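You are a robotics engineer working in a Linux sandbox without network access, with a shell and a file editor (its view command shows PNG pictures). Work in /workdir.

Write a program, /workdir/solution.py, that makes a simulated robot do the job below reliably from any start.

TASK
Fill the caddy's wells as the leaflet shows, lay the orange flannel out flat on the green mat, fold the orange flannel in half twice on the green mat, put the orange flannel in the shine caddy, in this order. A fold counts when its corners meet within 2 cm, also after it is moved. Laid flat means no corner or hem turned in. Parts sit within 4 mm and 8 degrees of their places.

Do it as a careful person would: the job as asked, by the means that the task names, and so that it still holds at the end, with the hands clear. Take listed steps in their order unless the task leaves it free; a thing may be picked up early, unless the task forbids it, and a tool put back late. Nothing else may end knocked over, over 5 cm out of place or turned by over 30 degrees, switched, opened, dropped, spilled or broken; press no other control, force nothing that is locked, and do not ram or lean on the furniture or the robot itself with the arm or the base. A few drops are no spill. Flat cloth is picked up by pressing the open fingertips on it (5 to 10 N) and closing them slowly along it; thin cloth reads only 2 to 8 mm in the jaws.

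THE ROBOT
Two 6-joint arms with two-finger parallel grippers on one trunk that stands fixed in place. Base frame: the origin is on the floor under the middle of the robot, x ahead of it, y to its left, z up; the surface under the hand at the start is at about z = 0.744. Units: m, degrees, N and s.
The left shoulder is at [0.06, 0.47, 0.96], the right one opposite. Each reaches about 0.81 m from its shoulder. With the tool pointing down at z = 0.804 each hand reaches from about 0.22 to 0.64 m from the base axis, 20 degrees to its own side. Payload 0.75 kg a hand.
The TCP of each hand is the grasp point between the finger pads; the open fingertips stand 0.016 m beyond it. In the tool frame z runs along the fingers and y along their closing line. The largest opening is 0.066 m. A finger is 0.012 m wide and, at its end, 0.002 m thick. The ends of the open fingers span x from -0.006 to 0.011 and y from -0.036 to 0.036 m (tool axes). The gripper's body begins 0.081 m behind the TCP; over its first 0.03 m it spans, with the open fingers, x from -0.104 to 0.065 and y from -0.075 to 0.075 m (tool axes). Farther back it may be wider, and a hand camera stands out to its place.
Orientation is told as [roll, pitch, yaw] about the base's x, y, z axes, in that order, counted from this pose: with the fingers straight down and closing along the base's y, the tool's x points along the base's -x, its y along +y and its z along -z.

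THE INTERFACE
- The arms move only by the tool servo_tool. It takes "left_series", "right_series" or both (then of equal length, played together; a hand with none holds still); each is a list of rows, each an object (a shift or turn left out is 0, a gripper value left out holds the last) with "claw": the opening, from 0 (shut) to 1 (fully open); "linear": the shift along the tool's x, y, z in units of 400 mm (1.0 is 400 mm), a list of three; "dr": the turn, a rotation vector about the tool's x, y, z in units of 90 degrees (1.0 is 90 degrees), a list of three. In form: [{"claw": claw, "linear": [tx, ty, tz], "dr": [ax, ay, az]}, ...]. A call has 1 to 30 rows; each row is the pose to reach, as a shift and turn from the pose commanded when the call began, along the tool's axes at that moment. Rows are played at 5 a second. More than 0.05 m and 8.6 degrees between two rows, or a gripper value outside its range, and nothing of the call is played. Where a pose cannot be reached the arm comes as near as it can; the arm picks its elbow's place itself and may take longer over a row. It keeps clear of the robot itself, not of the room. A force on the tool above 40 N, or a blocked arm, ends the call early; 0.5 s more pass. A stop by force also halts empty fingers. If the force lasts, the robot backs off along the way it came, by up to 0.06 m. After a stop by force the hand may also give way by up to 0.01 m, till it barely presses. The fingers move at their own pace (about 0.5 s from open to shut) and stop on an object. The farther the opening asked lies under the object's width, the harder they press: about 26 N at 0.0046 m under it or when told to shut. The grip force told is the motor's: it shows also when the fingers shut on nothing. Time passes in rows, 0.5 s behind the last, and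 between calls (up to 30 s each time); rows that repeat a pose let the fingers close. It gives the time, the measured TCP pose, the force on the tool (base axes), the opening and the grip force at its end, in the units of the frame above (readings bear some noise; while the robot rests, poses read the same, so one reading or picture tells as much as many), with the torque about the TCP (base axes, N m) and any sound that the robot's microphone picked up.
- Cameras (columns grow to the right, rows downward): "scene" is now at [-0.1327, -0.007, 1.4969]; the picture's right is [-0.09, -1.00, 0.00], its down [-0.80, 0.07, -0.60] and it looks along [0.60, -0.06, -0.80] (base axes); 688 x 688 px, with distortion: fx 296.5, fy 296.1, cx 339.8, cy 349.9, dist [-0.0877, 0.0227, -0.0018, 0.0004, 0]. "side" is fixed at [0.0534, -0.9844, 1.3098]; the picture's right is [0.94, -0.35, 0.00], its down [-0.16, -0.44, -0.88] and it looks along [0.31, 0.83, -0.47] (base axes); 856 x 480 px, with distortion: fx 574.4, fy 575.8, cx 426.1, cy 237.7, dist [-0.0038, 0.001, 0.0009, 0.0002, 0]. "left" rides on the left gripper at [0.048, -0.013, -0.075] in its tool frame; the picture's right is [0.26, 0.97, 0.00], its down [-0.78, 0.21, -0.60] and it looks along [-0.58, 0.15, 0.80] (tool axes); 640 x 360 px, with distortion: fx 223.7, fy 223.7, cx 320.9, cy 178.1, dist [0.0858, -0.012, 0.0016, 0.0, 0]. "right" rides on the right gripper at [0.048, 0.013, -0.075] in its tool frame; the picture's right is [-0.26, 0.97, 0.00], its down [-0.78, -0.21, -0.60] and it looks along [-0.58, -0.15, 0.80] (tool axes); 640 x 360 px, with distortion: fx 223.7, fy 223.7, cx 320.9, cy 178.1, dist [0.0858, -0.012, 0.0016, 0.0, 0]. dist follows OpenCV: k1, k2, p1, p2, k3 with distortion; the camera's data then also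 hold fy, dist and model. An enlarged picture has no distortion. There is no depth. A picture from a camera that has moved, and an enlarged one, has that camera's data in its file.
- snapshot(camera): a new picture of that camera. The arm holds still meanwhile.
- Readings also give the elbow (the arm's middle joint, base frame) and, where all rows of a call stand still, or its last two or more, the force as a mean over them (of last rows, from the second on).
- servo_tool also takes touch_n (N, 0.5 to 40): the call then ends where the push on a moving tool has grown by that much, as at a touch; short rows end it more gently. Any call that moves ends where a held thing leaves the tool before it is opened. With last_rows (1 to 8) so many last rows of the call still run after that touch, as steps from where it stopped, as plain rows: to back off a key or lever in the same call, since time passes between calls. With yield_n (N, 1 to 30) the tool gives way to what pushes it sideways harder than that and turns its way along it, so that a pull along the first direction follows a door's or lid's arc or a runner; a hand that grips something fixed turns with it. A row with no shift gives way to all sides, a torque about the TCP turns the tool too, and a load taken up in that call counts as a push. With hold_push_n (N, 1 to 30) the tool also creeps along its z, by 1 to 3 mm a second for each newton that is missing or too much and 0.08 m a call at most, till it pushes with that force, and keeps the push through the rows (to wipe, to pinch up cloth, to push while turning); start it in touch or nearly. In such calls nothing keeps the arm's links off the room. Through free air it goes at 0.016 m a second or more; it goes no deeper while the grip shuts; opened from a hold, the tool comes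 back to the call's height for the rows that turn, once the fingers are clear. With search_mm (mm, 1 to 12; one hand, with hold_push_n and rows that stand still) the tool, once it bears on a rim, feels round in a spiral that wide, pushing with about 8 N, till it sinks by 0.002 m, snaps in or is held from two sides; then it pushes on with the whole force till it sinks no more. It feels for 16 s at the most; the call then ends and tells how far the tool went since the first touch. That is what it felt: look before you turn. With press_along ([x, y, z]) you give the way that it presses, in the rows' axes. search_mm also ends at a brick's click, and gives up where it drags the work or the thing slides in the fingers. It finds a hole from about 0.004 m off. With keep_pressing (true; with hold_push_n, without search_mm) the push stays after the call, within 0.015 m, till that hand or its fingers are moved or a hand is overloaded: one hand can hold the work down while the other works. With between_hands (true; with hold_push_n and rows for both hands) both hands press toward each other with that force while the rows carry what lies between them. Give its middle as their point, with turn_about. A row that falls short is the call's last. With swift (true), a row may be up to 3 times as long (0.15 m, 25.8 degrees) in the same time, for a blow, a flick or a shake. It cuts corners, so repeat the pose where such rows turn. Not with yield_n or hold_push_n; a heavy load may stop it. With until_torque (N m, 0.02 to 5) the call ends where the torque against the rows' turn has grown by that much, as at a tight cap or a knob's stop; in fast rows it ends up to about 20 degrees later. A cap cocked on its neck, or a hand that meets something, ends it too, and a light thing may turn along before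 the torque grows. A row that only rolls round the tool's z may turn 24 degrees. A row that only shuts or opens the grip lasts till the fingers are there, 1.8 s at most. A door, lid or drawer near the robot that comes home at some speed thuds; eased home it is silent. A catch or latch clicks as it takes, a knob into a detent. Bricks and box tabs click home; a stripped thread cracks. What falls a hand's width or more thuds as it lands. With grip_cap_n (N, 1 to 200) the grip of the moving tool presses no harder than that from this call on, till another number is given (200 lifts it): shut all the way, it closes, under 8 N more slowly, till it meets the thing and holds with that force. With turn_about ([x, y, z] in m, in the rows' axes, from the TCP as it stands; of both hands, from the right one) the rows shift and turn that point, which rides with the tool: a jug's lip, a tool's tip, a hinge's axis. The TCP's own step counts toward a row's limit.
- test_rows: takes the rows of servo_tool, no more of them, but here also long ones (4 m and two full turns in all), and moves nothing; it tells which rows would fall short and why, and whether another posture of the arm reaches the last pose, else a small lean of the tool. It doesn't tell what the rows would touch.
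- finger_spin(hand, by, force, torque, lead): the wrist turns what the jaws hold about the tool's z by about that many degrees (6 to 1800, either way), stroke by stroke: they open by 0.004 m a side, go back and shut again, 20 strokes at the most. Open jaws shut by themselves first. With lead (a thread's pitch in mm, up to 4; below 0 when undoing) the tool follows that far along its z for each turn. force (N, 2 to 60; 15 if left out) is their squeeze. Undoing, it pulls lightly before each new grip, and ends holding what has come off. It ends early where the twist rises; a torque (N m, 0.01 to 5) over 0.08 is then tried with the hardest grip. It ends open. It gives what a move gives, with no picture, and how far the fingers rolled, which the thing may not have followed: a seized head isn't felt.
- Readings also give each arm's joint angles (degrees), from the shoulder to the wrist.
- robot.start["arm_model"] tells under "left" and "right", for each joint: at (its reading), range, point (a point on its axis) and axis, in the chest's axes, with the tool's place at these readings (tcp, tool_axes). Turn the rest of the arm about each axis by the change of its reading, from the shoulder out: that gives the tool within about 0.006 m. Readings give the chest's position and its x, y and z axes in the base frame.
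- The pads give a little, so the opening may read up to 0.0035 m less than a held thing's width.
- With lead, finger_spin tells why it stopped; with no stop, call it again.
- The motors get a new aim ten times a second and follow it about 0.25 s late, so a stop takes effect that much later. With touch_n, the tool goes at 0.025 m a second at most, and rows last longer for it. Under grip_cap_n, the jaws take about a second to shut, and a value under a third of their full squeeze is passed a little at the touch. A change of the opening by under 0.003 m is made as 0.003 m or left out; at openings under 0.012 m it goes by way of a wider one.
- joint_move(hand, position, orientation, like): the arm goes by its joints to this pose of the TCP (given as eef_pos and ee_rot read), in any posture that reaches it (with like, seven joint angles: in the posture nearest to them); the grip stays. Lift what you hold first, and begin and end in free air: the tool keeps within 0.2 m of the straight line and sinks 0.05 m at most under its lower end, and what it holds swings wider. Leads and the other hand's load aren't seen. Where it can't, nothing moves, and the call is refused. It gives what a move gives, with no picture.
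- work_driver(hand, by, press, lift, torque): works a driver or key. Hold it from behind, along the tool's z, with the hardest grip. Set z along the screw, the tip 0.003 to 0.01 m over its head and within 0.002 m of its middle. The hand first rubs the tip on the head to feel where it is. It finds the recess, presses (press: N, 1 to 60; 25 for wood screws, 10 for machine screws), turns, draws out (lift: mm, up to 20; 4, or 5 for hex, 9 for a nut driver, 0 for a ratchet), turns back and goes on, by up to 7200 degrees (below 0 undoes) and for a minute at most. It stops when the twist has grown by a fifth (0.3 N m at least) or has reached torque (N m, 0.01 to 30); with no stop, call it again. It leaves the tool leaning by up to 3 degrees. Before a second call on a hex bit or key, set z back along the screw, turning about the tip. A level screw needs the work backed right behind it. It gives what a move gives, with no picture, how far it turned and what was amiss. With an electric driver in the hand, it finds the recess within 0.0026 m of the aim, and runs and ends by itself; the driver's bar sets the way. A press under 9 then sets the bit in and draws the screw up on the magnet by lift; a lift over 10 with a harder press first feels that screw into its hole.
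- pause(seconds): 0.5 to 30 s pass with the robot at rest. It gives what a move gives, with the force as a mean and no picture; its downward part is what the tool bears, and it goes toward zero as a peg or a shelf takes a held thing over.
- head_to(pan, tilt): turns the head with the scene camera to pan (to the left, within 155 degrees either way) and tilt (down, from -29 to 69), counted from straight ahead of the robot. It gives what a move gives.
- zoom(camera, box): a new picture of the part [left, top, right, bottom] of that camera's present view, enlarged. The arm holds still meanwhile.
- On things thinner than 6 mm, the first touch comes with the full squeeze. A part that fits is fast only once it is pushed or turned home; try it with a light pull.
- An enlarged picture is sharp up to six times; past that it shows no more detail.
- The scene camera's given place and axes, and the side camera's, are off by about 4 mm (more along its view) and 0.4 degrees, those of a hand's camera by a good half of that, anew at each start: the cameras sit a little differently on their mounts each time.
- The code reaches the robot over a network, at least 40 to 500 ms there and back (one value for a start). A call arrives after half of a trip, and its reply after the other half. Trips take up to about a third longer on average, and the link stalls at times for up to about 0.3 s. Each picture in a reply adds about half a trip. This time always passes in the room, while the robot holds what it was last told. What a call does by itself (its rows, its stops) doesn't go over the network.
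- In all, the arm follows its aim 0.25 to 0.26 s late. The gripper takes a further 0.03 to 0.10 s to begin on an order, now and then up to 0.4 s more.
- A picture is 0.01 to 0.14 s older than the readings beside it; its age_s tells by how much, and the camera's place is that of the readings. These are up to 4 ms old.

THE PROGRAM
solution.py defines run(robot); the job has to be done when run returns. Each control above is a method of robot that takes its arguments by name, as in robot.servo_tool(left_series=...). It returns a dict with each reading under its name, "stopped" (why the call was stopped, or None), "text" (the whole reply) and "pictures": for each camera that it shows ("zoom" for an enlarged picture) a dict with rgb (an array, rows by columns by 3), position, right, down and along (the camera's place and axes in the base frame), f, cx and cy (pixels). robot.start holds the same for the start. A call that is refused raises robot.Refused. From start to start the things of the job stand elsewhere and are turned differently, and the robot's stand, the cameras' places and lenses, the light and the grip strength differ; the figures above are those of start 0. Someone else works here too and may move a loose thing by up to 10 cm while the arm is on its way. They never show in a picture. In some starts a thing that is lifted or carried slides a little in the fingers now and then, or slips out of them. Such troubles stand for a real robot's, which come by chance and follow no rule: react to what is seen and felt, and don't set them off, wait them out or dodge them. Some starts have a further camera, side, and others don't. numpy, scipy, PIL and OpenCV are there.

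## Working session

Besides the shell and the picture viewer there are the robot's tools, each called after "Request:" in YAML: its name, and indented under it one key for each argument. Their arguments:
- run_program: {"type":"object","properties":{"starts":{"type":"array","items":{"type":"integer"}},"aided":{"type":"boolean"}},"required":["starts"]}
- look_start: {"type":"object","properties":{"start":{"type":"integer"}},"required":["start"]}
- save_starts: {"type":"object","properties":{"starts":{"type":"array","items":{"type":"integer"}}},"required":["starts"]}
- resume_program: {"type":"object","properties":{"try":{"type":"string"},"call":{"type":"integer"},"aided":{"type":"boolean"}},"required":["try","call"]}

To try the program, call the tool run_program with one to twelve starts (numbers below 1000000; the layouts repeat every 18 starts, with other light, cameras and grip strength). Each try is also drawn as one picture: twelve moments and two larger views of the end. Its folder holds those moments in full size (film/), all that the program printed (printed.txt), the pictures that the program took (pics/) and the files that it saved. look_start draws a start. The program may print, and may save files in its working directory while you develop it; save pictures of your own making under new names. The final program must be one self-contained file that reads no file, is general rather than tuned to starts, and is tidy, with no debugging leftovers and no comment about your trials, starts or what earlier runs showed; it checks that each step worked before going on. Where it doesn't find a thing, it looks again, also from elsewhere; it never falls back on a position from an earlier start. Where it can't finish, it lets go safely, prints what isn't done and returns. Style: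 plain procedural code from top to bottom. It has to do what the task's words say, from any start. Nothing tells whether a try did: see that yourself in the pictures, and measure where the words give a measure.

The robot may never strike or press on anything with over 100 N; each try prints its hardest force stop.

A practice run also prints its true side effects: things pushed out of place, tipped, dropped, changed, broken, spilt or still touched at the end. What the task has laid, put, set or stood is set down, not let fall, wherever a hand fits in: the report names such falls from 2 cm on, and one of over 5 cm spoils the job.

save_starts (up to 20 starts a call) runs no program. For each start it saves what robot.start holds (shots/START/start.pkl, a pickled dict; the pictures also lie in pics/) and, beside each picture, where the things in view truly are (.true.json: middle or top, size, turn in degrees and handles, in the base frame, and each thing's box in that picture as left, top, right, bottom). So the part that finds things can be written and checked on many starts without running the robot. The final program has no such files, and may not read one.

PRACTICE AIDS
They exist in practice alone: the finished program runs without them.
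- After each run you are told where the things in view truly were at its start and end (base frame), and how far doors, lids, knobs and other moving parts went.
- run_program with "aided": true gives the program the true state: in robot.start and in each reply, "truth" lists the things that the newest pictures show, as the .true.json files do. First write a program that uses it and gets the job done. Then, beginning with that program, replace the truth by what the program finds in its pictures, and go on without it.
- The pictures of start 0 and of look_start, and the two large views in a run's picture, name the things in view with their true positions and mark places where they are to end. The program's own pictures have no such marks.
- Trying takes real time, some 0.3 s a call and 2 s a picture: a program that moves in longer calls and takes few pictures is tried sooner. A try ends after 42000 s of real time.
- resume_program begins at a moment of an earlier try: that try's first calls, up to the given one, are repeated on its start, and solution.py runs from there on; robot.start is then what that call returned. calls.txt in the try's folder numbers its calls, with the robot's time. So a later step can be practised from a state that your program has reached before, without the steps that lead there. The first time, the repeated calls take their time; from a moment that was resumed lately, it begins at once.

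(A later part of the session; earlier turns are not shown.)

View /workdir/pics/m0.png

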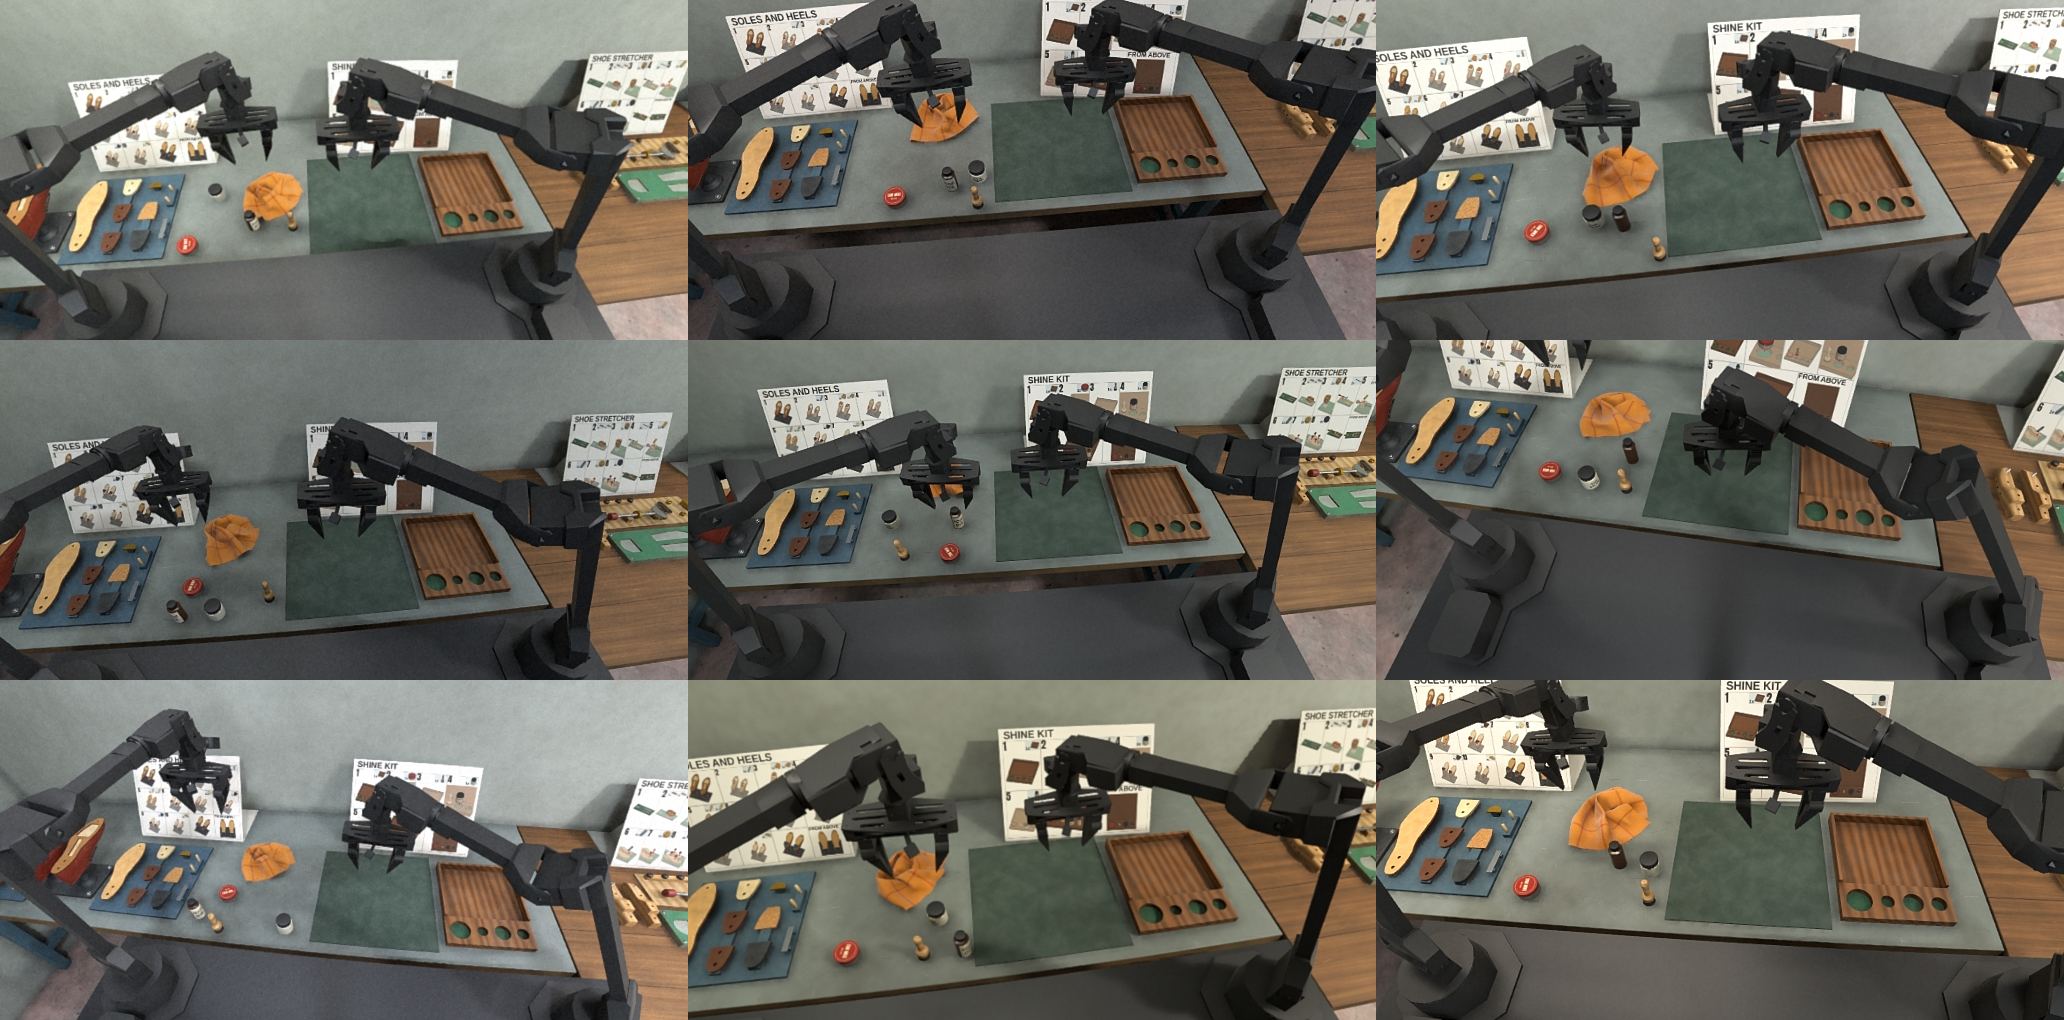

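View /workdir/pics/m1.png

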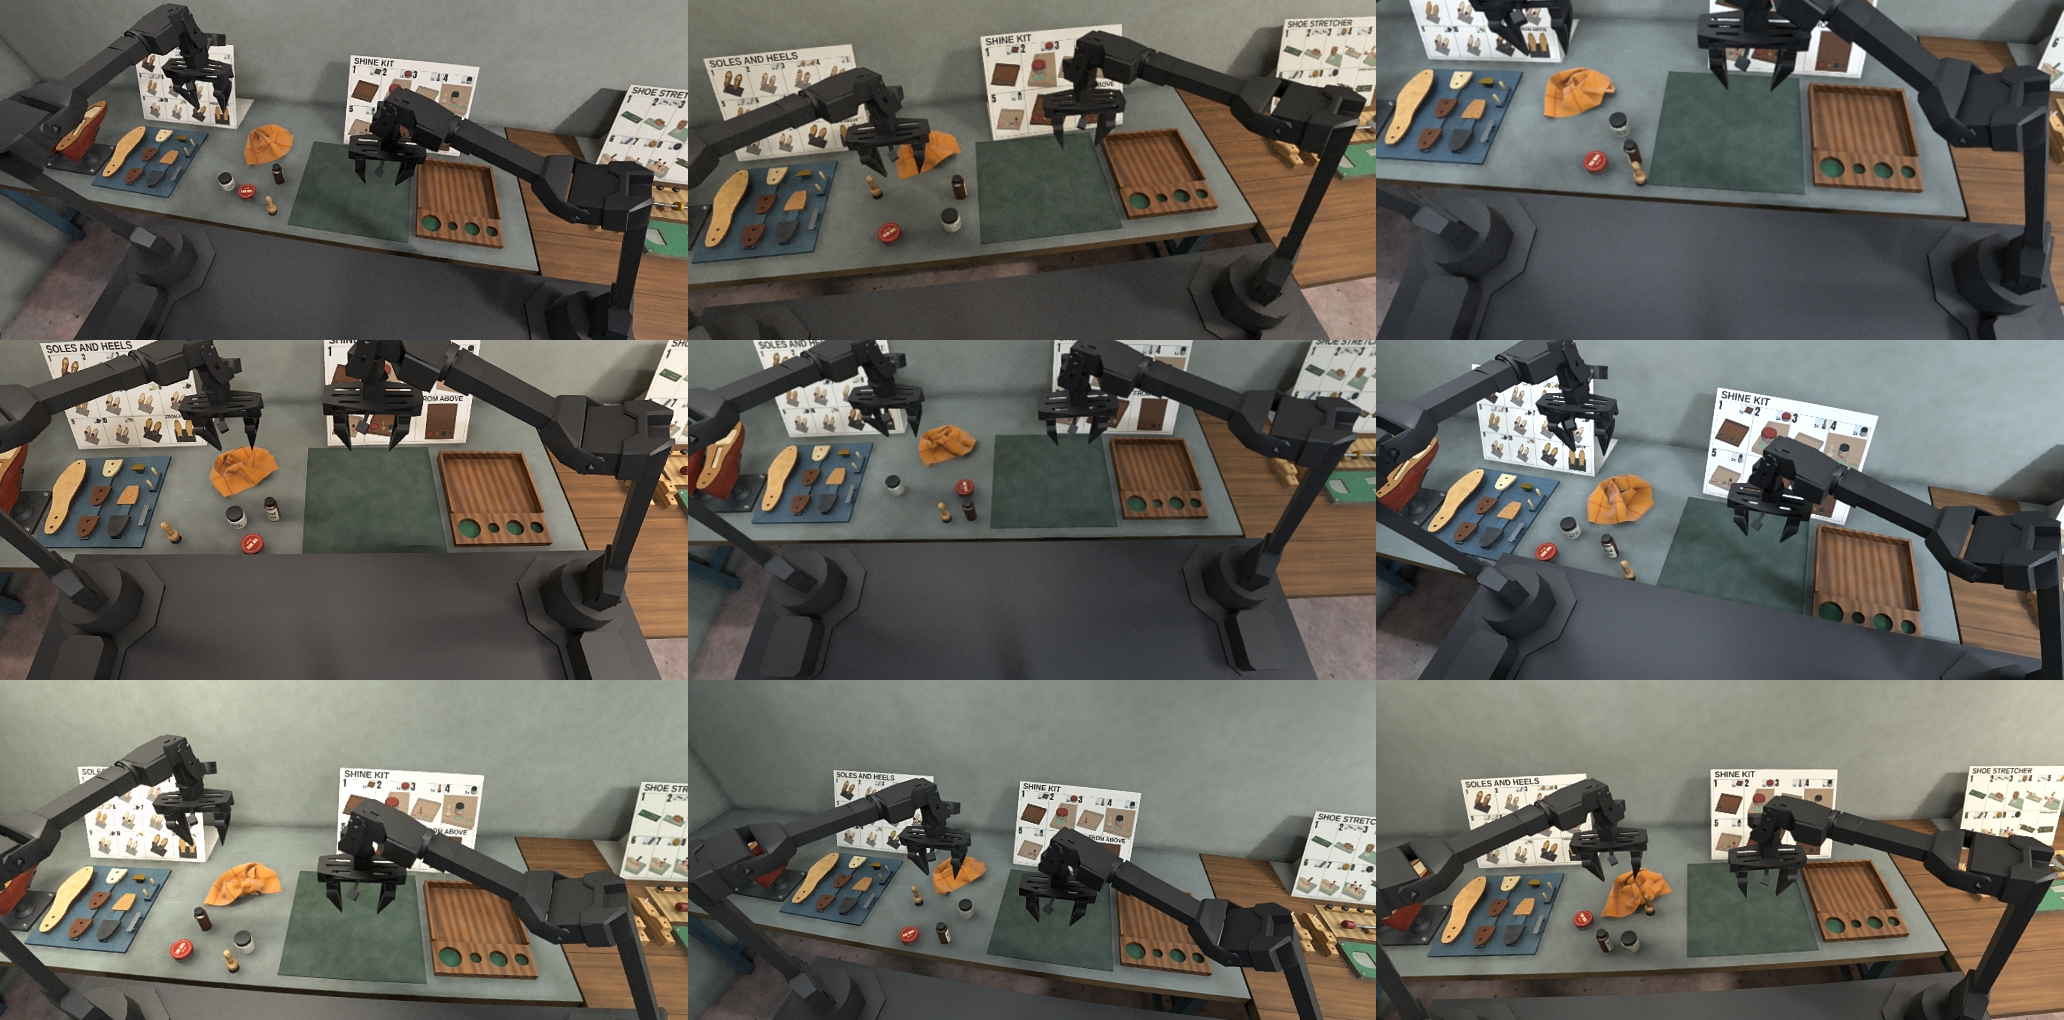

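```bash
cd /workdir; python3 -c "
import json,pickle
for i in range(18):
    t=json.load(open(f'shots/{i}/pics/000_scene.true.json'))['things']
    d=pickle.load(open(f'shots/{i}/start.pkl','rb'))
    print('---',i,d['left_eef_pos'],d['right_eef_pos'],d['head pan, tilt'],d['chest position'],d['pictures']['scene']['position'],d['pictures']['scene']['f'],d['arm_model']['left']['point'][1],d['arm_model']['right']['point'][1])
    for x in t:
        if x['name']=='orange flannel': print('  ',x['name'],x['centre'],x['top_z'],x['own_corners'],x['lies_open'])
        else: print('  ',x['name'],x.get('centre',x.get('top')),x.get('size'),x.get('yaw'),x.get('tilt',''))
"
```

```text
--- 0 [0.3229, 0.1452, 1.0401] [0.2772, -0.0804, 1.0462] [-5.3, 53.2] [0.0001, 0.0001, 0.96] [-0.1327 -0.007   1.4969] 296.5 [0.06, 0.47, 0.0] [0.06, -0.47, 0.0]
   wax tin [0.269, 0.388, 0.753] [0.056, 0.056, 0.027] 8.0 0
   dauber [0.312, 0.091, 0.779] [0.028, 0.028, 0.078] -24.0 0
   cream jar [0.444, 0.328, 0.764] [0.044, 0.044, 0.048] 154.0 0
   edge dye bottle [0.325, 0.207, 0.777] [0.033, 0.033, 0.075] -17.0 0
   orange flannel [0.436, 0.156, 0.757] 0.786 [[0.471, 0.136, 0.741], [0.437, 0.058, 0.741], [0.481, 0.072, 0.742], [0.361, 0.2, 0.741]] 0.32
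   green mat [0.395, -0.135, 0.744] [0.36, 0.36] -90.0 
   caddy [0.425, -0.46, 0.746] [0.23, 0.195] -90.0 
   steel shank [0.33, 0.473, 0.76] [0.067, 0.015, 0.004] 0.0 0
   heel dowel [0.423, 0.475, 0.769] [0.008, 0.008, 0.04] 0.0 0
--- 1 [0.3285, 0.1304, 1.0469] [0.3786, -0.1743, 0.9917] [-5.0, 57.0] [0.0, -0.0, 0.9598] [-0.1366 -0.0061  1.492 ] 341.7 [0.06, 0.47, 0.0] [0.06, -0.47, 0.0]
   wax tin [0.344, 0.299, 0.753] [0.056, 0.056, 0.027] -88.0 0
   dauber [0.312, 0.089, 0.779] [0.028, 0.028, 0.078] -42.0 0
   cream jar [0.4, 0.086, 0.764] [0.044, 0.044, 0.048] -93.0 0
   edge dye bottle [0.374, 0.156, 0.777] [0.033, 0.033, 0.075] -101.0 0
   orange flannel [0.636, 0.19, 0.753] 0.785 [[0.668, 0.173, 0.741], [0.637, 0.086, 0.741], [0.622, 0.079, 0.749], [0.544, 0.26, 0.741]] 0.37
   green mat [0.495, -0.135, 0.744] [0.36, 0.36] -90.0 
   caddy [0.525, -0.46, 0.746] [0.23, 0.195] -90.0 
   shine caddy [0.485, -0.46, 0.756] [0.25, 0.295, 0.032] -90.0 0
   leaflet [0.767, -0.334, 0.873] [0.42, 0.193, 0.265] -96.0 0
--- 2 [0.3928, 0.141, 0.9726] [0.3196, -0.1513, 1.008] [-7.0, 52.6] [-0.0, -0.0, 0.9599] [-0.1323 -0.0092  1.4976] 374.1 [0.06, 0.47, 0.0] [0.06, -0.47, 0.0]
   wax tin [0.357, 0.349, 0.753] [0.056, 0.056, 0.027] 146.0 0
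   dauber [0.269, 0.063, 0.779] [0.028, 0.028, 0.078] -17.0 0
   cream jar [0.381, 0.215, 0.764] [0.044, 0.044, 0.048] -94.0 0
   edge dye bottle [0.36, 0.147, 0.777] [0.033, 0.033, 0.075] 86.0 0
   orange flannel [0.531, 0.164, 0.755] 0.788 [[0.561, 0.152, 0.741], [0.532, 0.056, 0.741], [0.546, 0.065, 0.743], [0.446, 0.223, 0.741]] 0.37
   green mat [0.445, -0.135, 0.744] [0.36, 0.36] -90.0 
   caddy [0.475, -0.46, 0.746] [0.23, 0.195] -90.0 
   steel shank [0.38, 0.473, 0.76] [0.067, 0.015, 0.004] 0.0 0
   heel dowel [0.473, 0.475, 0.769] [0.008, 0.008, 0.04] 0.0 0
   heel dowel [0.518, 0.475, 0.769] [0.008, 0.008, 0.04] 0.0 0
   shine caddy [0.435, -0.46, 0.756] [0.25, 0.295, 0.032] -90.0 0
   rubber top piece [0.344, 0.535, 0.762] [0.064, 0.054, 0.009] 0.0 0
   cork filler [0.447, 0.536, 0.76] [0.062, 0.052, 0.004] 0.0 0
--- 3 [0.4027, 0.283, 1.0068] [0.2826, -0.0562, 1.0615] [-5.6, 47.4] [-0.0, 0.0001, 0.9598] [-0.1272 -0.0078  1.5048] 317.0 [0.06, 0.47, 0.0] [0.06, -0.47, 0.0]
   wax tin [0.38, 0.354, 0.753] [0.056, 0.056, 0.027] -11.0 0
   dauber [0.336, 0.139, 0.779] [0.028, 0.028, 0.078] -23.0 0
   cream jar [0.301, 0.279, 0.764] [0.044, 0.044, 0.048] 109.0 0
   edge dye bottle [0.296, 0.374, 0.777] [0.033, 0.033, 0.075] -120.0 0
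   orange flannel [0.579, 0.285, 0.755] 0.79 [[0.613, 0.268, 0.741], [0.58, 0.194, 0.741], [0.61, 0.187, 0.741], [0.486, 0.32, 0.741]] 0.35
   green mat [0.445, -0.085, 0.744] [0.36, 0.36] -90.0 
   caddy [0.475, -0.41, 0.746] [0.23, 0.195] -90.0 
   steel shank [0.38, 0.523, 0.76] [0.067, 0.015, 0.004] 0.0 0
   heel dowel [0.473, 0.525, 0.769] [0.008, 0.008, 0.04] 0.0 0
   heel dowel [0.518, 0.525, 0.769] [0.008, 0.008, 0.04] 0.0 0
   rubber top piece [0.344, 0.585, 0.762] [0.064, 0.054, 0.009] 0.0 0
   cork filler [0.447, 0.586, 0.76] [0.062, 0.052, 0.004] 0.0 0
   toe plate [0.541, 0.585, 0.761] [0.021, 0.04, 0.016] 0.0 0
--- 4 [0.327, 0.1337, 0.9886] [0.3406, -0.0896, 0.9919] [-4.5, 54.0] [0.0, 0.0002, 0.9601] [-0.1334 -0.0059  1.4959] 315.9 [0.06, 0.47, 0.0] [0.06, -0.47, 0.0]
   wax tin [0.343, 0.172, 0.753] [0.056, 0.056, 0.027] 34.0 0
   dauber [0.35, 0.304, 0.779] [0.028, 0.028, 0.078] 171.0 0
   cream jar [0.47, 0.357, 0.764] [0.044, 0.044, 0.048] -118.0 0
   edge dye bottle [0.453, 0.155, 0.777] [0.033, 0.033, 0.075] -59.0 0
   orange flannel [0.635, 0.192, 0.757] 0.787 [[0.657, 0.172, 0.741], [0.649, 0.104, 0.758], [0.65, 0.091, 0.761], [0.579, 0.271, 0.741]] 0.29
   green mat [0.495, -0.135, 0.744] [0.36, 0.36] -90.0 
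   caddy [0.525, -0.46, 0.746] [0.23, 0.195] -90.0 
   steel shank [0.43, 0.473, 0.76] [0.067, 0.015, 0.004] 0.0 0
--- 5 [0.3924, 0.367, 1.0758] [0.2838, 0.0379, 0.9477] [8.1, 62.1] [-0.0, 0.0001, 0.9602] [-0.1428  0.0091  1.4861] 351.3 [0.06, 0.47, 0.0] [0.06, -0.47, 0.0]
   wax tin [0.352, 0.513, 0.753] [0.056, 0.056, 0.027] 90.0 0
   dauber [0.337, 0.302, 0.779] [0.028, 0.028, 0.078] -141.0 0
   cream jar [0.345, 0.402, 0.764] [0.044, 0.044, 0.048] -33.0 0
   edge dye bottle [0.435, 0.313, 0.777] [0.033, 0.033, 0.075] 137.0 0
   orange flannel [0.593, 0.403, 0.756] 0.79 [[0.616, 0.38, 0.741], [0.583, 0.298, 0.741], [0.624, 0.305, 0.742], [0.514, 0.458, 0.741]] 0.32
   green mat [0.445, 0.065, 0.744] [0.36, 0.36] -90.0 
   caddy [0.475, -0.26, 0.746] [0.23, 0.195] -90.0 
   shine caddy [0.435, -0.26, 0.756] [0.25, 0.295, 0.032] -90.0 0
   steel shank [0.38, 0.673, 0.76] [0.067, 0.015, 0.004] 0.0 0
   heel dowel [0.473, 0.675, 0.769] [0.008, 0.008, 0.04] 0.0 0
   heel dowel [0.518, 0.675, 0.769] [0.008, 0.008, 0.04] 0.0 0
--- 6 [0.4112, 0.3866, 1.0794] [0.3505, -0.0213, 0.9869] [6.4, 48.5] [0.0, 0.0, 0.9599] [-0.1283  0.0089  1.5032] 300.1 [0.06, 0.47, 0.0] [0.06, -0.47, 0.0]
   wax tin [0.394, 0.424, 0.753] [0.056, 0.056, 0.027] 115.0 0
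   dauber [0.274, 0.415, 0.779] [0.028, 0.028, 0.078] 19.0 0
   cream jar [0.302, 0.221, 0.764] [0.044, 0.044, 0.048] 175.0 0
   edge dye bottle [0.315, 0.492, 0.777] [0.033, 0.033, 0.075] -34.0 0
   orange flannel [0.558, 0.342, 0.756] 0.782 [[0.584, 0.334, 0.741], [0.557, 0.244, 0.741], [0.604, 0.265, 0.744], [0.483, 0.371, 0.741]] 0.31
   green mat [0.445, -0.035, 0.744] [0.36, 0.36] -90.0 
   caddy [0.475, -0.36, 0.746] [0.23, 0.195] -90.0 
   heel dowel [0.473, 0.575, 0.769] [0.008, 0.008, 0.04] 0.0 0
   steel shank [0.38, 0.573, 0.76] [0.067, 0.015, 0.004] 0.0 0
   heel dowel [0.518, 0.575, 0.769] [0.008, 0.008, 0.04] 0.0 0
   cork filler [0.447, 0.636, 0.76] [0.062, 0.052, 0.004] 0.0 0
   rubber top piece [0.344, 0.635, 0.762] [0.064, 0.054, 0.009] 0.0 0
   toe plate [0.541, 0.635, 0.761] [0.021, 0.04, 0.016] 0.0 0
   shine caddy [0.435, -0.36, 0.756] [0.25, 0.295, 0.032] -90.0 0
   leaflet [0.743, -0.143, 0.873] [0.42, 0.193, 0.265] -92.0 0
--- 7 [0.2715, 0.1011, 1.0732] [0.3818, -0.1667, 0.9832] [-8.3, 48.8] [0.0001, -0.0, 0.96] [-0.1289 -0.0115  1.5028] 377.8 [0.06, 0.47, 0.0] [0.06, -0.47, 0.0]
   wax tin [0.327, 0.327, 0.753] [0.056, 0.056, 0.027] 171.0 0
   dauber [0.307, 0.157, 0.779] [0.028, 0.028, 0.078] -72.0 0
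   cream jar [0.402, 0.125, 0.764] [0.044, 0.044, 0.048] -127.0 0
   edge dye bottle [0.305, 0.067, 0.777] [0.033, 0.033, 0.075] -38.0 0
   orange flannel [0.548, 0.2, 0.755] 0.785 [[0.584, 0.195, 0.741], [0.605, 0.104, 0.741], [0.622, 0.14, 0.743], [0.471, 0.199, 0.741]] 0.32
   green mat [0.445, -0.135, 0.744] [0.36, 0.36] -90.0 
   caddy [0.475, -0.46, 0.746] [0.23, 0.195] -90.0 
   shine caddy [0.435, -0.46, 0.756] [0.25, 0.295, 0.032] -90.0 0
   leaflet [0.724, -0.276, 0.873] [0.42, 0.193, 0.265] -93.0 0
--- 8 [0.4364, 0.3186, 0.9717] [0.2816, -0.0632, 1.0613] [3.4, 54.3] [0.0001, -0.0001, 0.9599] [-0.1335  0.0044  1.4956] 397.9 [0.06, 0.47, 0.0] [0.06, -0.47, 0.0]
   wax tin [0.316, 0.468, 0.753] [0.056, 0.056, 0.027] -174.0 0
   dauber [0.309, 0.185, 0.779] [0.028, 0.028, 0.078] -164.0 0
   cream jar [0.394, 0.194, 0.764] [0.044, 0.044, 0.048] 44.0 0
   edge dye bottle [0.406, 0.272, 0.777] [0.033, 0.033, 0.075] 138.0 0
   orange flannel [0.556, 0.33, 0.755] 0.789 [[0.589, 0.316, 0.741], [0.557, 0.23, 0.743], [0.543, 0.22, 0.741], [0.475, 0.381, 0.741]] 0.39
   green mat [0.445, -0.035, 0.744] [0.36, 0.36] -90.0 
   caddy [0.475, -0.36, 0.746] [0.23, 0.195] -90.0 
   heel dowel [0.473, 0.575, 0.769] [0.008, 0.008, 0.04] 0.0 0
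   steel shank [0.38, 0.573, 0.76] [0.067, 0.015, 0.004] 0.0 0
   heel dowel [0.518, 0.575, 0.769] [0.008, 0.008, 0.04] 0.0 0
   cork filler [0.447, 0.636, 0.76] [0.062, 0.052, 0.004] 0.0 0
   rubber top piece [0.344, 0.635, 0.762] [0.064, 0.054, 0.009] 0.0 0
   toe plate [0.541, 0.635, 0.761] [0.021, 0.04, 0.016] 0.0 0
--- 9 [0.3706, 0.4152, 1.0773] [0.2868, -0.0153, 0.9995] [9.9, 53.2] [-0.0002, 0.0001, 0.96] [-0.1334  0.0128  1.497 ] 287.4 [0.06, 0.47, 0.0] [0.06, -0.47, 0.0]
   wax tin [0.348, 0.399, 0.753] [0.056, 0.056, 0.027] 103.0 0
   dauber [0.3, 0.301, 0.779] [0.028, 0.028, 0.078] 110.0 0
   cream jar [0.374, 0.479, 0.764] [0.044, 0.044, 0.048] -29.0 0
   edge dye bottle [0.424, 0.316, 0.777] [0.033, 0.033, 0.075] 65.0 0
   orange flannel [0.589, 0.411, 0.756] 0.791 [[0.614, 0.402, 0.741], [0.597, 0.319, 0.741], [0.643, 0.329, 0.742], [0.491, 0.436, 0.741]] 0.34
   green mat [0.445, 0.065, 0.744] [0.36, 0.36] -90.0 
   caddy [0.475, -0.26, 0.746] [0.23, 0.195] -90.0 
   shine caddy [0.435, -0.26, 0.756] [0.25, 0.295, 0.032] -90.0 0
   steel shank [0.38, 0.673, 0.76] [0.067, 0.015, 0.004] 0.0 0
   heel dowel [0.473, 0.675, 0.769] [0.008, 0.008, 0.04] 0.0 0
   heel dowel [0.518, 0.675, 0.769] [0.008, 0.008, 0.04] 0.0 0
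   rubber top piece [0.344, 0.735, 0.762] [0.064, 0.054, 0.009] 0.0 0
--- 10 [0.3757, 0.182, 0.9739] [0.3755, -0.1813, 1.0057] [-7.4, 51.7] [0.0001, -0.0001, 0.96] [-0.1315 -0.0098  1.4989] 356.4 [0.06, 0.47, 0.0] [0.06, -0.47, 0.0]
   wax tin [0.362, 0.267, 0.753] [0.056, 0.056, 0.027] 124.0 0
   dauber [0.502, 0.32, 0.779] [0.028, 0.028, 0.078] -89.0 0
   cream jar [0.381, 0.115, 0.764] [0.044, 0.044, 0.048] -20.0 0
   edge dye bottle [0.475, 0.092, 0.777] [0.033, 0.033, 0.075] 46.0 0
   orange flannel [0.651, 0.185, 0.758] 0.794 [[0.677, 0.177, 0.741], [0.64, 0.088, 0.741], [0.698, 0.104, 0.75], [0.555, 0.264, 0.742]] 0.3
   green mat [0.495, -0.135, 0.744] [0.36, 0.36] -90.0 
   caddy [0.525, -0.46, 0.746] [0.23, 0.195] -90.0 
   steel shank [0.43, 0.473, 0.76] [0.067, 0.015, 0.004] 0.0 0
   heel dowel [0.523, 0.475, 0.769] [0.008, 0.008, 0.04] 0.0 0
   shine caddy [0.485, -0.46, 0.756] [0.25, 0.295, 0.032] -90.0 0
   heel dowel [0.568, 0.475, 0.769] [0.008, 0.008, 0.04] 0.0 0
   rubber top piece [0.394, 0.535, 0.762] [0.064, 0.054, 0.009] 0.0 0
   cork filler [0.497, 0.536, 0.76] [0.062, 0.052, 0.004] 0.0 0
   leaflet [0.784, -0.215, 0.873] [0.42, 0.193, 0.265] -86.0 0
--- 11 [0.3349, 0.3229, 1.0749] [0.2871, -0.0192, 1.0646] [4.2, 61.8] [-0.0001, -0.0001, 0.96] [-0.142   0.0048  1.4865] 372.6 [0.06, 0.47, 0.0] [0.06, -0.47, 0.0]
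   wax tin [0.306, 0.321, 0.753] [0.056, 0.056, 0.027] -24.0 0
   dauber [0.272, 0.21, 0.779] [0.028, 0.028, 0.078] -115.0 0
   cream jar [0.415, 0.285, 0.764] [0.044, 0.044, 0.048] -65.0 0
   edge dye bottle [0.326, 0.234, 0.777] [0.033, 0.033, 0.075] -170.0 0
   orange flannel [0.534, 0.423, 0.756] 0.783 [[0.554, 0.404, 0.741], [0.522, 0.324, 0.761], [0.565, 0.345, 0.751], [0.458, 0.468, 0.741]] 0.29
   green mat [0.445, 0.015, 0.744] [0.36, 0.36] -90.0 
   caddy [0.475, -0.31, 0.746] [0.23, 0.195] -90.0 
   steel shank [0.38, 0.623, 0.76] [0.067, 0.015, 0.004] 0.0 0
--- 12 [0.3585, 0.2152, 0.9885] [0.2827, -0.0562, 1.062] [-0.1, 60.0] [-0.0001, -0.0001, 0.96] [-1.3970e-01 -1.0000e-04  1.4884e+00] 335.4 [0.06, 0.47, 0.0] [0.06, -0.47, 0.0]
   wax tin [0.24, 0.217, 0.753] [0.056, 0.056, 0.027] 143.0 0
   dauber [0.265, 0.424, 0.779] [0.028, 0.028, 0.078] 169.0 0
   cream jar [0.317, 0.267, 0.764] [0.044, 0.044, 0.048] -90.0 0
   edge dye bottle [0.333, 0.174, 0.777] [0.033, 0.033, 0.075] -100.0 0
   orange flannel [0.496, 0.279, 0.756] 0.785 [[0.525, 0.268, 0.741], [0.498, 0.177, 0.741], [0.547, 0.194, 0.744], [0.43, 0.31, 0.741]] 0.29
   green mat [0.395, -0.085, 0.744] [0.36, 0.36] -90.0 
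   caddy [0.425, -0.41, 0.746] [0.23, 0.195] -90.0 
   steel shank [0.33, 0.523, 0.76] [0.067, 0.015, 0.004] 0.0 0
   heel dowel [0.423, 0.525, 0.769] [0.008, 0.008, 0.04] 0.0 0
   heel dowel [0.468, 0.525, 0.769] [0.008, 0.008, 0.04] 0.0 0
   cork filler [0.397, 0.586, 0.76] [0.062, 0.052, 0.004] 0.0 0
   rubber top piece [0.294, 0.585, 0.762] [0.064, 0.054, 0.009] 0.0 0
--- 13 [0.3878, 0.2834, 0.9964] [0.3332, -0.1158, 1.0188] [-0.8, 61.5] [-0.0, -0.0, 0.9601] [-1.4150e-01 -9.0000e-04  1.4867e+00] 305.0 [0.06, 0.47, 0.0] [0.06, -0.47, 0.0]
   wax tin [0.392, 0.174, 0.753] [0.056, 0.056, 0.027] -165.0 0
   dauber [0.297, 0.221, 0.779] [0.028, 0.028, 0.078] -165.0 0
   cream jar [0.405, 0.387, 0.764] [0.044, 0.044, 0.048] 174.0 0
   edge dye bottle [0.305, 0.151, 0.777] [0.033, 0.033, 0.075] 132.0 0
   orange flannel [0.583, 0.25, 0.759] 0.791 [[0.606, 0.223, 0.741], [0.567, 0.163, 0.763], [0.607, 0.157, 0.741], [0.513, 0.289, 0.741]] 0.28
   green mat [0.445, -0.085, 0.744] [0.36, 0.36] -90.0 
   caddy [0.475, -0.41, 0.746] [0.23, 0.195] -90.0 
   steel shank [0.38, 0.523, 0.76] [0.067, 0.015, 0.004] 0.0 0
   heel dowel [0.473, 0.525, 0.769] [0.008, 0.008, 0.04] 0.0 0
   heel dowel [0.518, 0.525, 0.769] [0.008, 0.008, 0.04] 0.0 0
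   rubber top piece [0.344, 0.585, 0.762] [0.064, 0.054, 0.009] 0.0 0
   cork filler [0.447, 0.586, 0.76] [0.062, 0.052, 0.004] 0.0 0
   toe plate [0.541, 0.585, 0.761] [0.021, 0.04, 0.016] 0.0 0
   shine caddy [0.435, -0.41, 0.756] [0.25, 0.295, 0.032] -90.0 0
--- 14 [0.3506, 0.3899, 1.0483] [0.286, 0.0055, 0.9486] [12.6, 52.8] [0.0001, -0.0002, 0.96] [-0.1338  0.0163  1.4974] 338.3 [0.06, 0.47, 0.0] [0.06, -0.47, 0.0]
   wax tin [0.238, 0.553, 0.753] [0.056, 0.056, 0.027] 164.0 0
   dauber [0.225, 0.315, 0.779] [0.028, 0.028, 0.078] -136.0 0
   cream jar [0.325, 0.525, 0.764] [0.044, 0.044, 0.048] -42.0 0
   edge dye bottle [0.285, 0.388, 0.777] [0.033, 0.033, 0.075] -92.0 0
   orange flannel [0.476, 0.44, 0.755] 0.785 [[0.515, 0.427, 0.741], [0.477, 0.344, 0.741], [0.482, 0.336, 0.743], [0.403, 0.479, 0.742]] 0.37
   green mat [0.345, 0.065, 0.744] [0.36, 0.36] -90.0 
   caddy [0.375, -0.26, 0.746] [0.23, 0.195] -90.0 
   shine caddy [0.335, -0.26, 0.756] [0.25, 0.295, 0.032] -90.0 0
   leaflet [0.627, -0.01, 0.873] [0.42, 0.193, 0.265] -94.0 0
   heel dowel [0.372, 0.675, 0.769] [0.008, 0.008, 0.04] 0.0 0
   heel dowel [0.417, 0.675, 0.769] [0.008, 0.008, 0.04] 0.0 0
   steel shank [0.28, 0.673, 0.76] [0.067, 0.015, 0.004] 0.0 0
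   cork filler [0.347, 0.736, 0.76] [0.062, 0.052, 0.004] 0.0 0
--- 15 [0.4054, 0.3337, 1.0522] [0.2876, 0.0028, 1.0046] [4.3, 45.1] [-0.0001, 0.0001, 0.96] [-0.1252  0.0062  1.508 ] 344.6 [0.06, 0.47, 0.0] [0.06, -0.47, 0.0]
   wax tin [0.305, 0.451, 0.753] [0.056, 0.056, 0.027] -14.0 0
   dauber [0.274, 0.308, 0.779] [0.028, 0.028, 0.078] -147.0 0
   cream jar [0.338, 0.293, 0.764] [0.044, 0.044, 0.048] 168.0 0
   edge dye bottle [0.393, 0.421, 0.777] [0.033, 0.033, 0.075] -177.0 0
   orange flannel [0.549, 0.348, 0.758] 0.792 [[0.582, 0.312, 0.741], [0.537, 0.237, 0.741], [0.568, 0.292, 0.757], [0.469, 0.43, 0.741]] 0.3
   green mat [0.445, 0.015, 0.744] [0.36, 0.36] -90.0 
   caddy [0.475, -0.31, 0.746] [0.23, 0.195] -90.0 
   heel dowel [0.473, 0.625, 0.769] [0.008, 0.008, 0.04] 0.0 0
   steel shank [0.38, 0.623, 0.76] [0.067, 0.015, 0.004] 0.0 0
   heel dowel [0.518, 0.625, 0.769] [0.008, 0.008, 0.04] 0.0 0
   shine caddy [0.435, -0.31, 0.756] [0.25, 0.295, 0.032] -90.0 0
--- 16 [0.3449, 0.2811, 1.0311] [0.2865, 0.0117, 0.9894] [8.6, 43.5] [-0.0, 0.0, 0.96] [-0.1245  0.0125  1.5103] 305.5 [0.06, 0.47, 0.0] [0.06, -0.47, 0.0]
   wax tin [0.326, 0.432, 0.753] [0.056, 0.056, 0.027] -46.0 0
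   dauber [0.463, 0.463, 0.779] [0.028, 0.028, 0.078] -102.0 0
   cream jar [0.451, 0.294, 0.764] [0.044, 0.044, 0.048] 157.0 0
   edge dye bottle [0.341, 0.328, 0.777] [0.033, 0.033, 0.075] 33.0 0
   orange flannel [0.623, 0.375, 0.757] 0.787 [[0.663, 0.368, 0.741], [0.658, 0.281, 0.741], [0.696, 0.303, 0.743], [0.518, 0.397, 0.741]] 0.3
   green mat [0.495, 0.015, 0.744] [0.36, 0.36] -90.0 
   caddy [0.525, -0.31, 0.746] [0.23, 0.195] -90.0 
   steel shank [0.43, 0.623, 0.76] [0.067, 0.015, 0.004] 0.0 0
   shine caddy [0.485, -0.31, 0.756] [0.25, 0.295, 0.032] -90.0 0
--- 17 [0.377, 0.1795, 1.0073] [0.3271, -0.1334, 0.994] [-3.1, 44.8] [-0.0001, 0.0001, 0.96] [-0.1248 -0.0045  1.5084] 322.3 [0.06, 0.47, 0.0] [0.06, -0.47, 0.0]
   wax tin [0.442, 0.344, 0.753] [0.056, 0.056, 0.027] -144.0 0
   dauber [0.472, 0.154, 0.779] [0.028, 0.028, 0.078] -143.0 0
   cream jar [0.358, 0.198, 0.764] [0.044, 0.044, 0.048] -116.0 0
   edge dye bottle [0.357, 0.264, 0.777] [0.033, 0.033, 0.075] 8.0 0
   orange flannel [0.558, 0.2, 0.756] 0.784 [[0.594, 0.169, 0.741], [0.555, 0.093, 0.741], [0.59, 0.123, 0.757], [0.467, 0.304, 0.741]] 0.32
   green mat [0.495, -0.135, 0.744] [0.36, 0.36] -90.0 
   caddy [0.525, -0.46, 0.746] [0.23, 0.195] -90.0 
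   steel shank [0.43, 0.473, 0.76] [0.067, 0.015, 0.004] 0.0 0
   heel dowel [0.523, 0.475, 0.769] [0.008, 0.008, 0.04] 0.0 0
   heel dowel [0.568, 0.475, 0.769] [0.008, 0.008, 0.04] 0.0 0
   rubber top piece [0.394, 0.535, 0.762] [0.064, 0.054, 0.009] 0.0 0
   shine caddy [0.485, -0.46, 0.756] [0.25, 0.295, 0.032] -90.0 0
   cork filler [0.497, 0.536, 0.76] [0.062, 0.052, 0.004] 0.0 0
```

```bash
cd /workdir; cat > solution.py <<'EOF'
import numpy as np
def run(robot):
    s = robot.start
    print([a for a in dir(robot) if not a.startswith('_')])
    r = robot.joint_move(hand="right", position=[0.25,-0.75,1.05], orientation=[0,0,0])
    print(r["text"]); print(r.keys())
    r = robot.joint_move(hand="left", position=[0.25,0.75,1.05], orientation=[0,0,0])
    print(r["text"])
    r = robot.snapshot(camera="scene")
    print(r["text"])
    r = robot.zoom(camera="scene", box=[320,200,470,330])
    print(r["text"], {k:(v.shape if k=='rgb' else v) for k,v in r["pictures"]["zoom"].items()})
    r = robot.zoom(camera="scene", box=[410,300,530,410])
    r = robot.zoom(camera="scene", box=[170,310,310,430])
    r = robot.zoom(camera="side", box=[500,100,780,370])
    r = robot.servo_tool(left_series=[{"claw":0.5,"linear":[0,0,0.05]}])
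    print(r["text"], r["pictures"].keys())
    print(r.keys())
    t = robot.test_rows(left_series=[{"claw":0.5,"linear":[0,0,0.05]},{"linear":[-2,0,0.05]}])
    print(t)
EOF
```

```text
(no output)
```

Request:
run_program:
  starts: [0]
  aided: true

```text
start 0: the program ran to its end; ended at 9 s after 9 calls; force stops 0; side effects: none; picture: runs/002_start0/film.png
truly, at the start (base frame, m): wax tin middle [0.269, 0.388, 0.753], turned 8.0 degrees; dauber middle [0.312, 0.091, 0.779], turned -24.0 degrees; cream jar middle [0.444, 0.328, 0.764], turned 154.0 degrees; edge dye bottle middle [0.325, 0.207, 0.777], turned -17.0 degrees; orange flannel middle [0.436, 0.156, 0.757], its own corners [[0.471, 0.136, 0.741], [0.437, 0.058, 0.741], [0.481, 0.072, 0.742], [0.361, 0.2, 0.741]], 32% lying open; green mat top [0.395, -0.135, 0.744], turned -90.0 degrees; caddy top [0.425, -0.46, 0.746], turned -90.0 degrees; steel shank middle [0.33, 0.473, 0.76], turned 0.0 degrees; heel dowel middle [0.423, 0.475, 0.769], turned 0.0 degrees
truly, at the end (base frame, m): wax tin middle [0.269, 0.388, 0.753], turned 8.0 degrees; dauber middle [0.312, 0.091, 0.779], turned -24.0 degrees; cream jar middle [0.444, 0.328, 0.764], turned 154.0 degrees; edge dye bottle middle [0.325, 0.207, 0.777], turned -17.0 degrees; orange flannel middle [0.436, 0.156, 0.757], its own corners [[0.471, 0.136, 0.741], [0.437, 0.058, 0.741], [0.481, 0.072, 0.742], [0.361, 0.2, 0.741]], 32% lying open; green mat top [0.395, -0.135, 0.744], turned -90.0 degrees; caddy top [0.425, -0.46, 0.746], turned -90.0 degrees; dark heel lift middle [0.294, 0.623, 0.761], turned 0.0 degrees; leather sole middle [0.395, 0.723, 0.768], turned 0.0 degrees; dark heel lift middle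 [0.394, 0.623, 0.761], turned 0.0 degrees; parts board middle [0.395, 0.615, 0.756], turned -90.0 degrees; rubber top piece middle [0.294, 0.535, 0.762], turned 0.0 degrees; toe half middle [0.428, -0.898, 0.761], turned 0.0 degrees; cork filler middle [0.397, 0.536, 0.76], turned 0.0 degrees; pale heel lift middle [0.494, 0.623, 0.761], turned 0.0 degrees; steel shank middle [0.33, 0.473, 0.76], turned 0.0 degrees
 would fall short': 'row 2 (row 2: the arm is stretched; short by 0.511 m and 0.0 degrees; no clear posture reaches the last pose from here)', 'truth': [{'name': 'wax tin', 'centre': [0.269, 0.388, 0.753], 'size': [0.056, 0.056, 0.027], 'yaw': 8.0, 'tilt': 0, 'foot_top_z': [0.74, 0.767]}, {'name': 'dauber', 'centre': [0.312, 0.091, 0.779], 'size': [0.028, 0.028, 0.078], 'yaw': -24.0, 'tilt': 0, 'foot_top_z': [0.74, 0.818]}, {'name': 'cream jar', 'centre': [0.444, 0.328, 0.764], 'size': [0.044, 0.044, 0.048], 'yaw': 154.0, 'tilt': 0, 'foot_top_z': [0.74, 0.788]}, {'name': 'edge dye bottle', 'centre': [0.325, 0.207, 0.777], 'size': [0.033, 0.033, 0.075], 'yaw': -17.0, 'tilt': 0, 'foot_top_z': [0.74, 0.815]}, {'name': 'orange flannel', 'centre': [0.436, 0.156, 0.757], 'corners': [[0.343, 0.207, 0.759], [0.437, 0.058, 0.741], [0.505, 0.1, 0.753], [0.442, 0.235, 0.774]], 'top_z': 0.786, 'own_corners': [[0.471, 0.136, 0.741], [0.437, 0.058, 0.741], [0.481, 0.072, 0.742], [0.361, 0.2, 0.741]], 'lies_open': 0.32}, {'name': 'green mat', 'top': [0.395, -0.135, 0.744], 'size': [0.36, 0.36], 'yaw': -90.0}, {'name': 'caddy', 'top': [0.425, -0.46, 0.746], 'size': [0.23, 0.195], 'yaw': -90.0}, {'name': 'dark heel lift', 'centre': [0.294, 0.623, 0.761], 'size': [0.064, 0.054, 0.006], 'yaw': 0.0, 'tilt': 0, 'foot_top_z': [0.758, 0.764]}, {'name': 'leather sole', 'centre': [0.395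, 0.723, 0.768], 'size': [0.245, 0.078, 0.02], 'yaw': 0.0, 'tilt': 0, 'foot_top_z': [0.758, 0.778]}, {'name': 'dark heel lift', 'centre': [0.394, 0.623, 0.761], 'size': [0.064, 0.054, 0.006], 'yaw': 0.0, 'tilt': 0, 'foot_top_z': [0.758, 0.764]}, {'name': 'parts board', 'centre': [0.395, 0.615, 0.756], 'size': [0.31, 0.31, 0.033], 'yaw': -90.0, 'tilt': 0, 'foot_top_z': [0.74, 0.773]}, {'name': 'rubber top piece', 'centre': [0.294, 0.535, 0.762], 'size': [0.064, 0.054, 0.009], 'yaw': 0.0, 'tilt': 0, 'foot_top_z': [0.758, 0.767]}, {'name': 'toe half', 'centre': [0.428, -0.898, 0.761], 'size': [0.165, 0.036, 0.043], 'yaw': 0.0, 'tilt': 0, 'foot_top_z': [0.74, 0.783]}, {'name': 'cork filler', 'centre': [0.397, 0.536, 0.76], 'size': [0.062, 0.052, 0.004], 'yaw': 0.0, 'tilt': 0, 'foot_top_z': [0.758, 0.762]}, {'name': 'pale heel lift', 'centre': [0.494, 0.623, 0.761], 'size': [0.064, 0.054, 0.006], 'yaw': 0.0, 'tilt': 0, 'foot_top_z': [0.758, 0.764]}, {'name': 'steel shank', 'centre': [0.33, 0.473, 0.76], 'size': [0.067, 0.015, 0.004], 'yaw': 0.0, 'tilt': 0, 'foot_top_z': [0.758, 0.761]}], 'pictures': {}}
```

```bash
cd /workdir; ls -R runs/002_start0; cut -c1-700 runs/002_start0/printed.txt; cat runs/002_start0/calls.txt
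```

```text
runs/002_start0:
calls.txt
film
film.png
pics
printed.txt
solution.py

runs/002_start0/film:
00_0s.png
01_0s.png
02_6s.png
03_6s.png
04_6s.png
05_6s.png
06_6s.png
07_6s.png
08_6s.png
09_6s.png
10_9s.png
11_9s.png

runs/002_start0/pics:
000_left.json
000_left.png
000_right.json
000_right.png
000_scene.json
000_scene.png
000_side.json
000_side.png
004_scene.json
004_scene.png
005_zoom.json
005_zoom.png
006_zoom.json
006_zoom.png
007_zoom.json
007_zoom.png
008_zoom.json
008_zoom.png
['Refused', 'start']
clock: 3.2
left_eef_pos: [0.3231, 0.1449, 1.04]
left_ee_rot: [0.9, 0.7, -0.2]
left_wrist_force: [0.4, -0.7, 0.3]
left_ft_torque: [0.03, 0.05, 0.01]
left_grip_width: 0.066
left_finger_force: 0.0
left_joint angles: [51.0, 12.3, 0.0, 77.8, 0.0, 91.0, 50.8]
left_elbow: [0.137, 0.375, 1.24]
right_eef_pos: [0.2522, -0.7503, 1.0421]
right_ee_rot: [1.4, 0.8, 0.0]
right_wrist_force: [6.6, -6.7, 2.7]
right_ft_torque: [0.08, 0.0, -0.08]
right_grip_width: 0.066
right_finger_force: 0.1
right_joint angles: [-55.6, -2.6, 0.0, 96.5, 0.1, 87.6, -55.7]
right_elbow: [0.086, -0.5079, 1.262]
chest position: [0.0001, 0.0001, 0.96]
chest axes: [[1.0, -0.0001, 0.0], [0.0001, 1.0, 0.0], [0.0, 0.0, 1.0]]
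head pan, tilt: [-5.3, 53.2]
dict_keys(['stopped', 'text', 'clock', 'left_eef_pos', 'left_ee_rot', 'left_wrist_force', 'left_ft_torque', 'left_grip_width', 'left_finger_force', 'left_joint angles', 'left_elbow', 'right_eef_pos', 'right_ee_rot', 'right_wrist_force', 'right_ft_torque', 'right_grip_width', 'right_finger_force', 'right_joint angles', 'right_elbow', 'chest position', 'chest axes', 'head pan, tilt', 'truth', 'pictures'])
clock: 6.2
left_eef_pos: [0.2521, 0.7498, 1.0421]
left_ee_rot: [-1.3, 0.7, -0.1]
left_wrist_force: [5.9, 6.1, 2.4]
left_ft_torque: [-0.1, 0.02, 0.12]
left_grip_width: 0.066
left_finger_force: 0.1
left_joint angles: [-55.6, -2.7, 0.0, 96.7, 0.1, 87.5, -55.8]
left_elbow: [0.0861, 0.5068, 1.2622]
right_eef_pos: [0.252, -0.7501, 1.042]
right_ee_rot: [1.4, 0.8, 0.0]
right_wrist_force: [4.8, -5.2, 1.2]
right_ft_torque: [0.09, 0.0, -0.07]
right_grip_width: 0.066
right_finger_force: 0.1
right_joint angles: [-55.6, -2.6, 0.0, 96.6, 0.1, 87.6, -55.7]
right_elbow: [0.086, -0.5079, 1.262]
chest position: [0.0001, 0.0001, 0.96]
chest axes: [[1.0, 0.0001, 0.0], [-0.0001, 1.0, 0.0], [0.0, 0.0, 1.0]]
head pan, tilt: [-5.3, 53.2]
taken
4.44 times; it has an f, cx and cy of its own {'position': array([-0.1327, -0.007 ,  1.4969]), 'right': array([-0.0928, -0.9957,  0.    ]), 'down': array([-0.7977,  0.0744, -0.5985]), 'along': array([ 0.5959, -0.0556, -0.8011]), 'f': 1315.8, 'cx': 89.6, 'cy': 732.5, 'age_s': 0.036, 'rgb': (688, 688, 3)}
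clock: 8.9
left_eef_pos: [0.2508, 0.7499, 1.0264]
left_ee_rot: [-0.7, 0.6, -0.2]
left_wrist_force: [3.0, 5.4, 2.6]
left_ft_torque: [-0.1, -0.01, 0.0]
left_grip_width: 0.0328
left_finger_force: 0.1
left_joint angles: [-55.6, -2.9, 0.0, 100.0, -0.2, 83.9, -55.8]
left_elbow: [0.0852, 0.5059, 1.2631]
right_eef_pos: [0.2517, -0.75, 1.042]
right_ee_rot: [1.4, 0.8, 0.0]
right_wrist_force: [4.5, -5.1, 1.5]
right_ft_torque: [0.13, 0.02, -0.07]
right_grip_width: 0.066
right_finger_force: 0.1
right_joint angles: [-55.7, -2.7, 0.0, 96.6, 0.1, 87.6, -55.7]
right_elbow: [0.086, -0.5079, 1.262]
left joints allow a turn about the tool's z of: [120.0, -230.0]
chest position: [0.0001, 0.0001, 0.96]
chest axes: [[1.0, 0.0, 0.0], [0.0, 1.0, 0.0], [0.0, 0.0, 1.0]]
head pan, tilt: [-5.3, 53.2] dict_keys([])
dict_keys(['stopped', 'text', 'clock', 'left_eef_pos', 'left_ee_rot', 'left_wrist_force', 'left_ft_torque', 'left_grip_width', 'left_finger_force', 'left_joint angles', 'left_elbow', 'right_eef_pos', 'right_ee_rot', 'right_wrist_force', 'right_ft_torque', 'right_grip_width', 'right_finger_force', 'right_joint angles', 'right_elbow', "left joints allow a turn about the tool's z of", 'chest position', 'chest axes', 'head pan, tilt', 'truth', 'pictures'])
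{'stopped': None, 'text': 'left hand would fall short: row 2 (row 2: the arm is stretched; short by 0.511 m and 0.0 degrees; no clear posture reaches the last pose from here)', 'left hand would fall short': 'row 2 (row 2: the arm is stretched; short by 0.511 m and 0.0 degrees; no clear posture reaches the last pose from here)', 'truth': [{'name': 'wax tin', 'centre': [0.269, 0.388, 0.753], 'size': [0.056, 0.056, 0.027], 'yaw': 8.0, 'tilt': 0, 'foot_top_z': [0.74, 0.767]}, {'name': 'dauber', 'centre': [0.312, 0.091, 0.779], 'size': [0.028, 0.028, 0.078], 'yaw': -24.0, 'tilt': 0, 'foot_top_z': [0.74, 0.818]}, {'name': 'cream jar', 'centre': [0.444, 0.328, 0.764], 'size': [0.044, 0.044, 0.048],
1 3.2 s joint_move
2 6.2 s joint_move
3 6.4 s snapshot
4 6.8 s zoom
5 7.1 s zoom
6 7.5 s zoom
7 7.9 s zoom
8 8.9 s servo_tool
9 9.1 s test_rows
```

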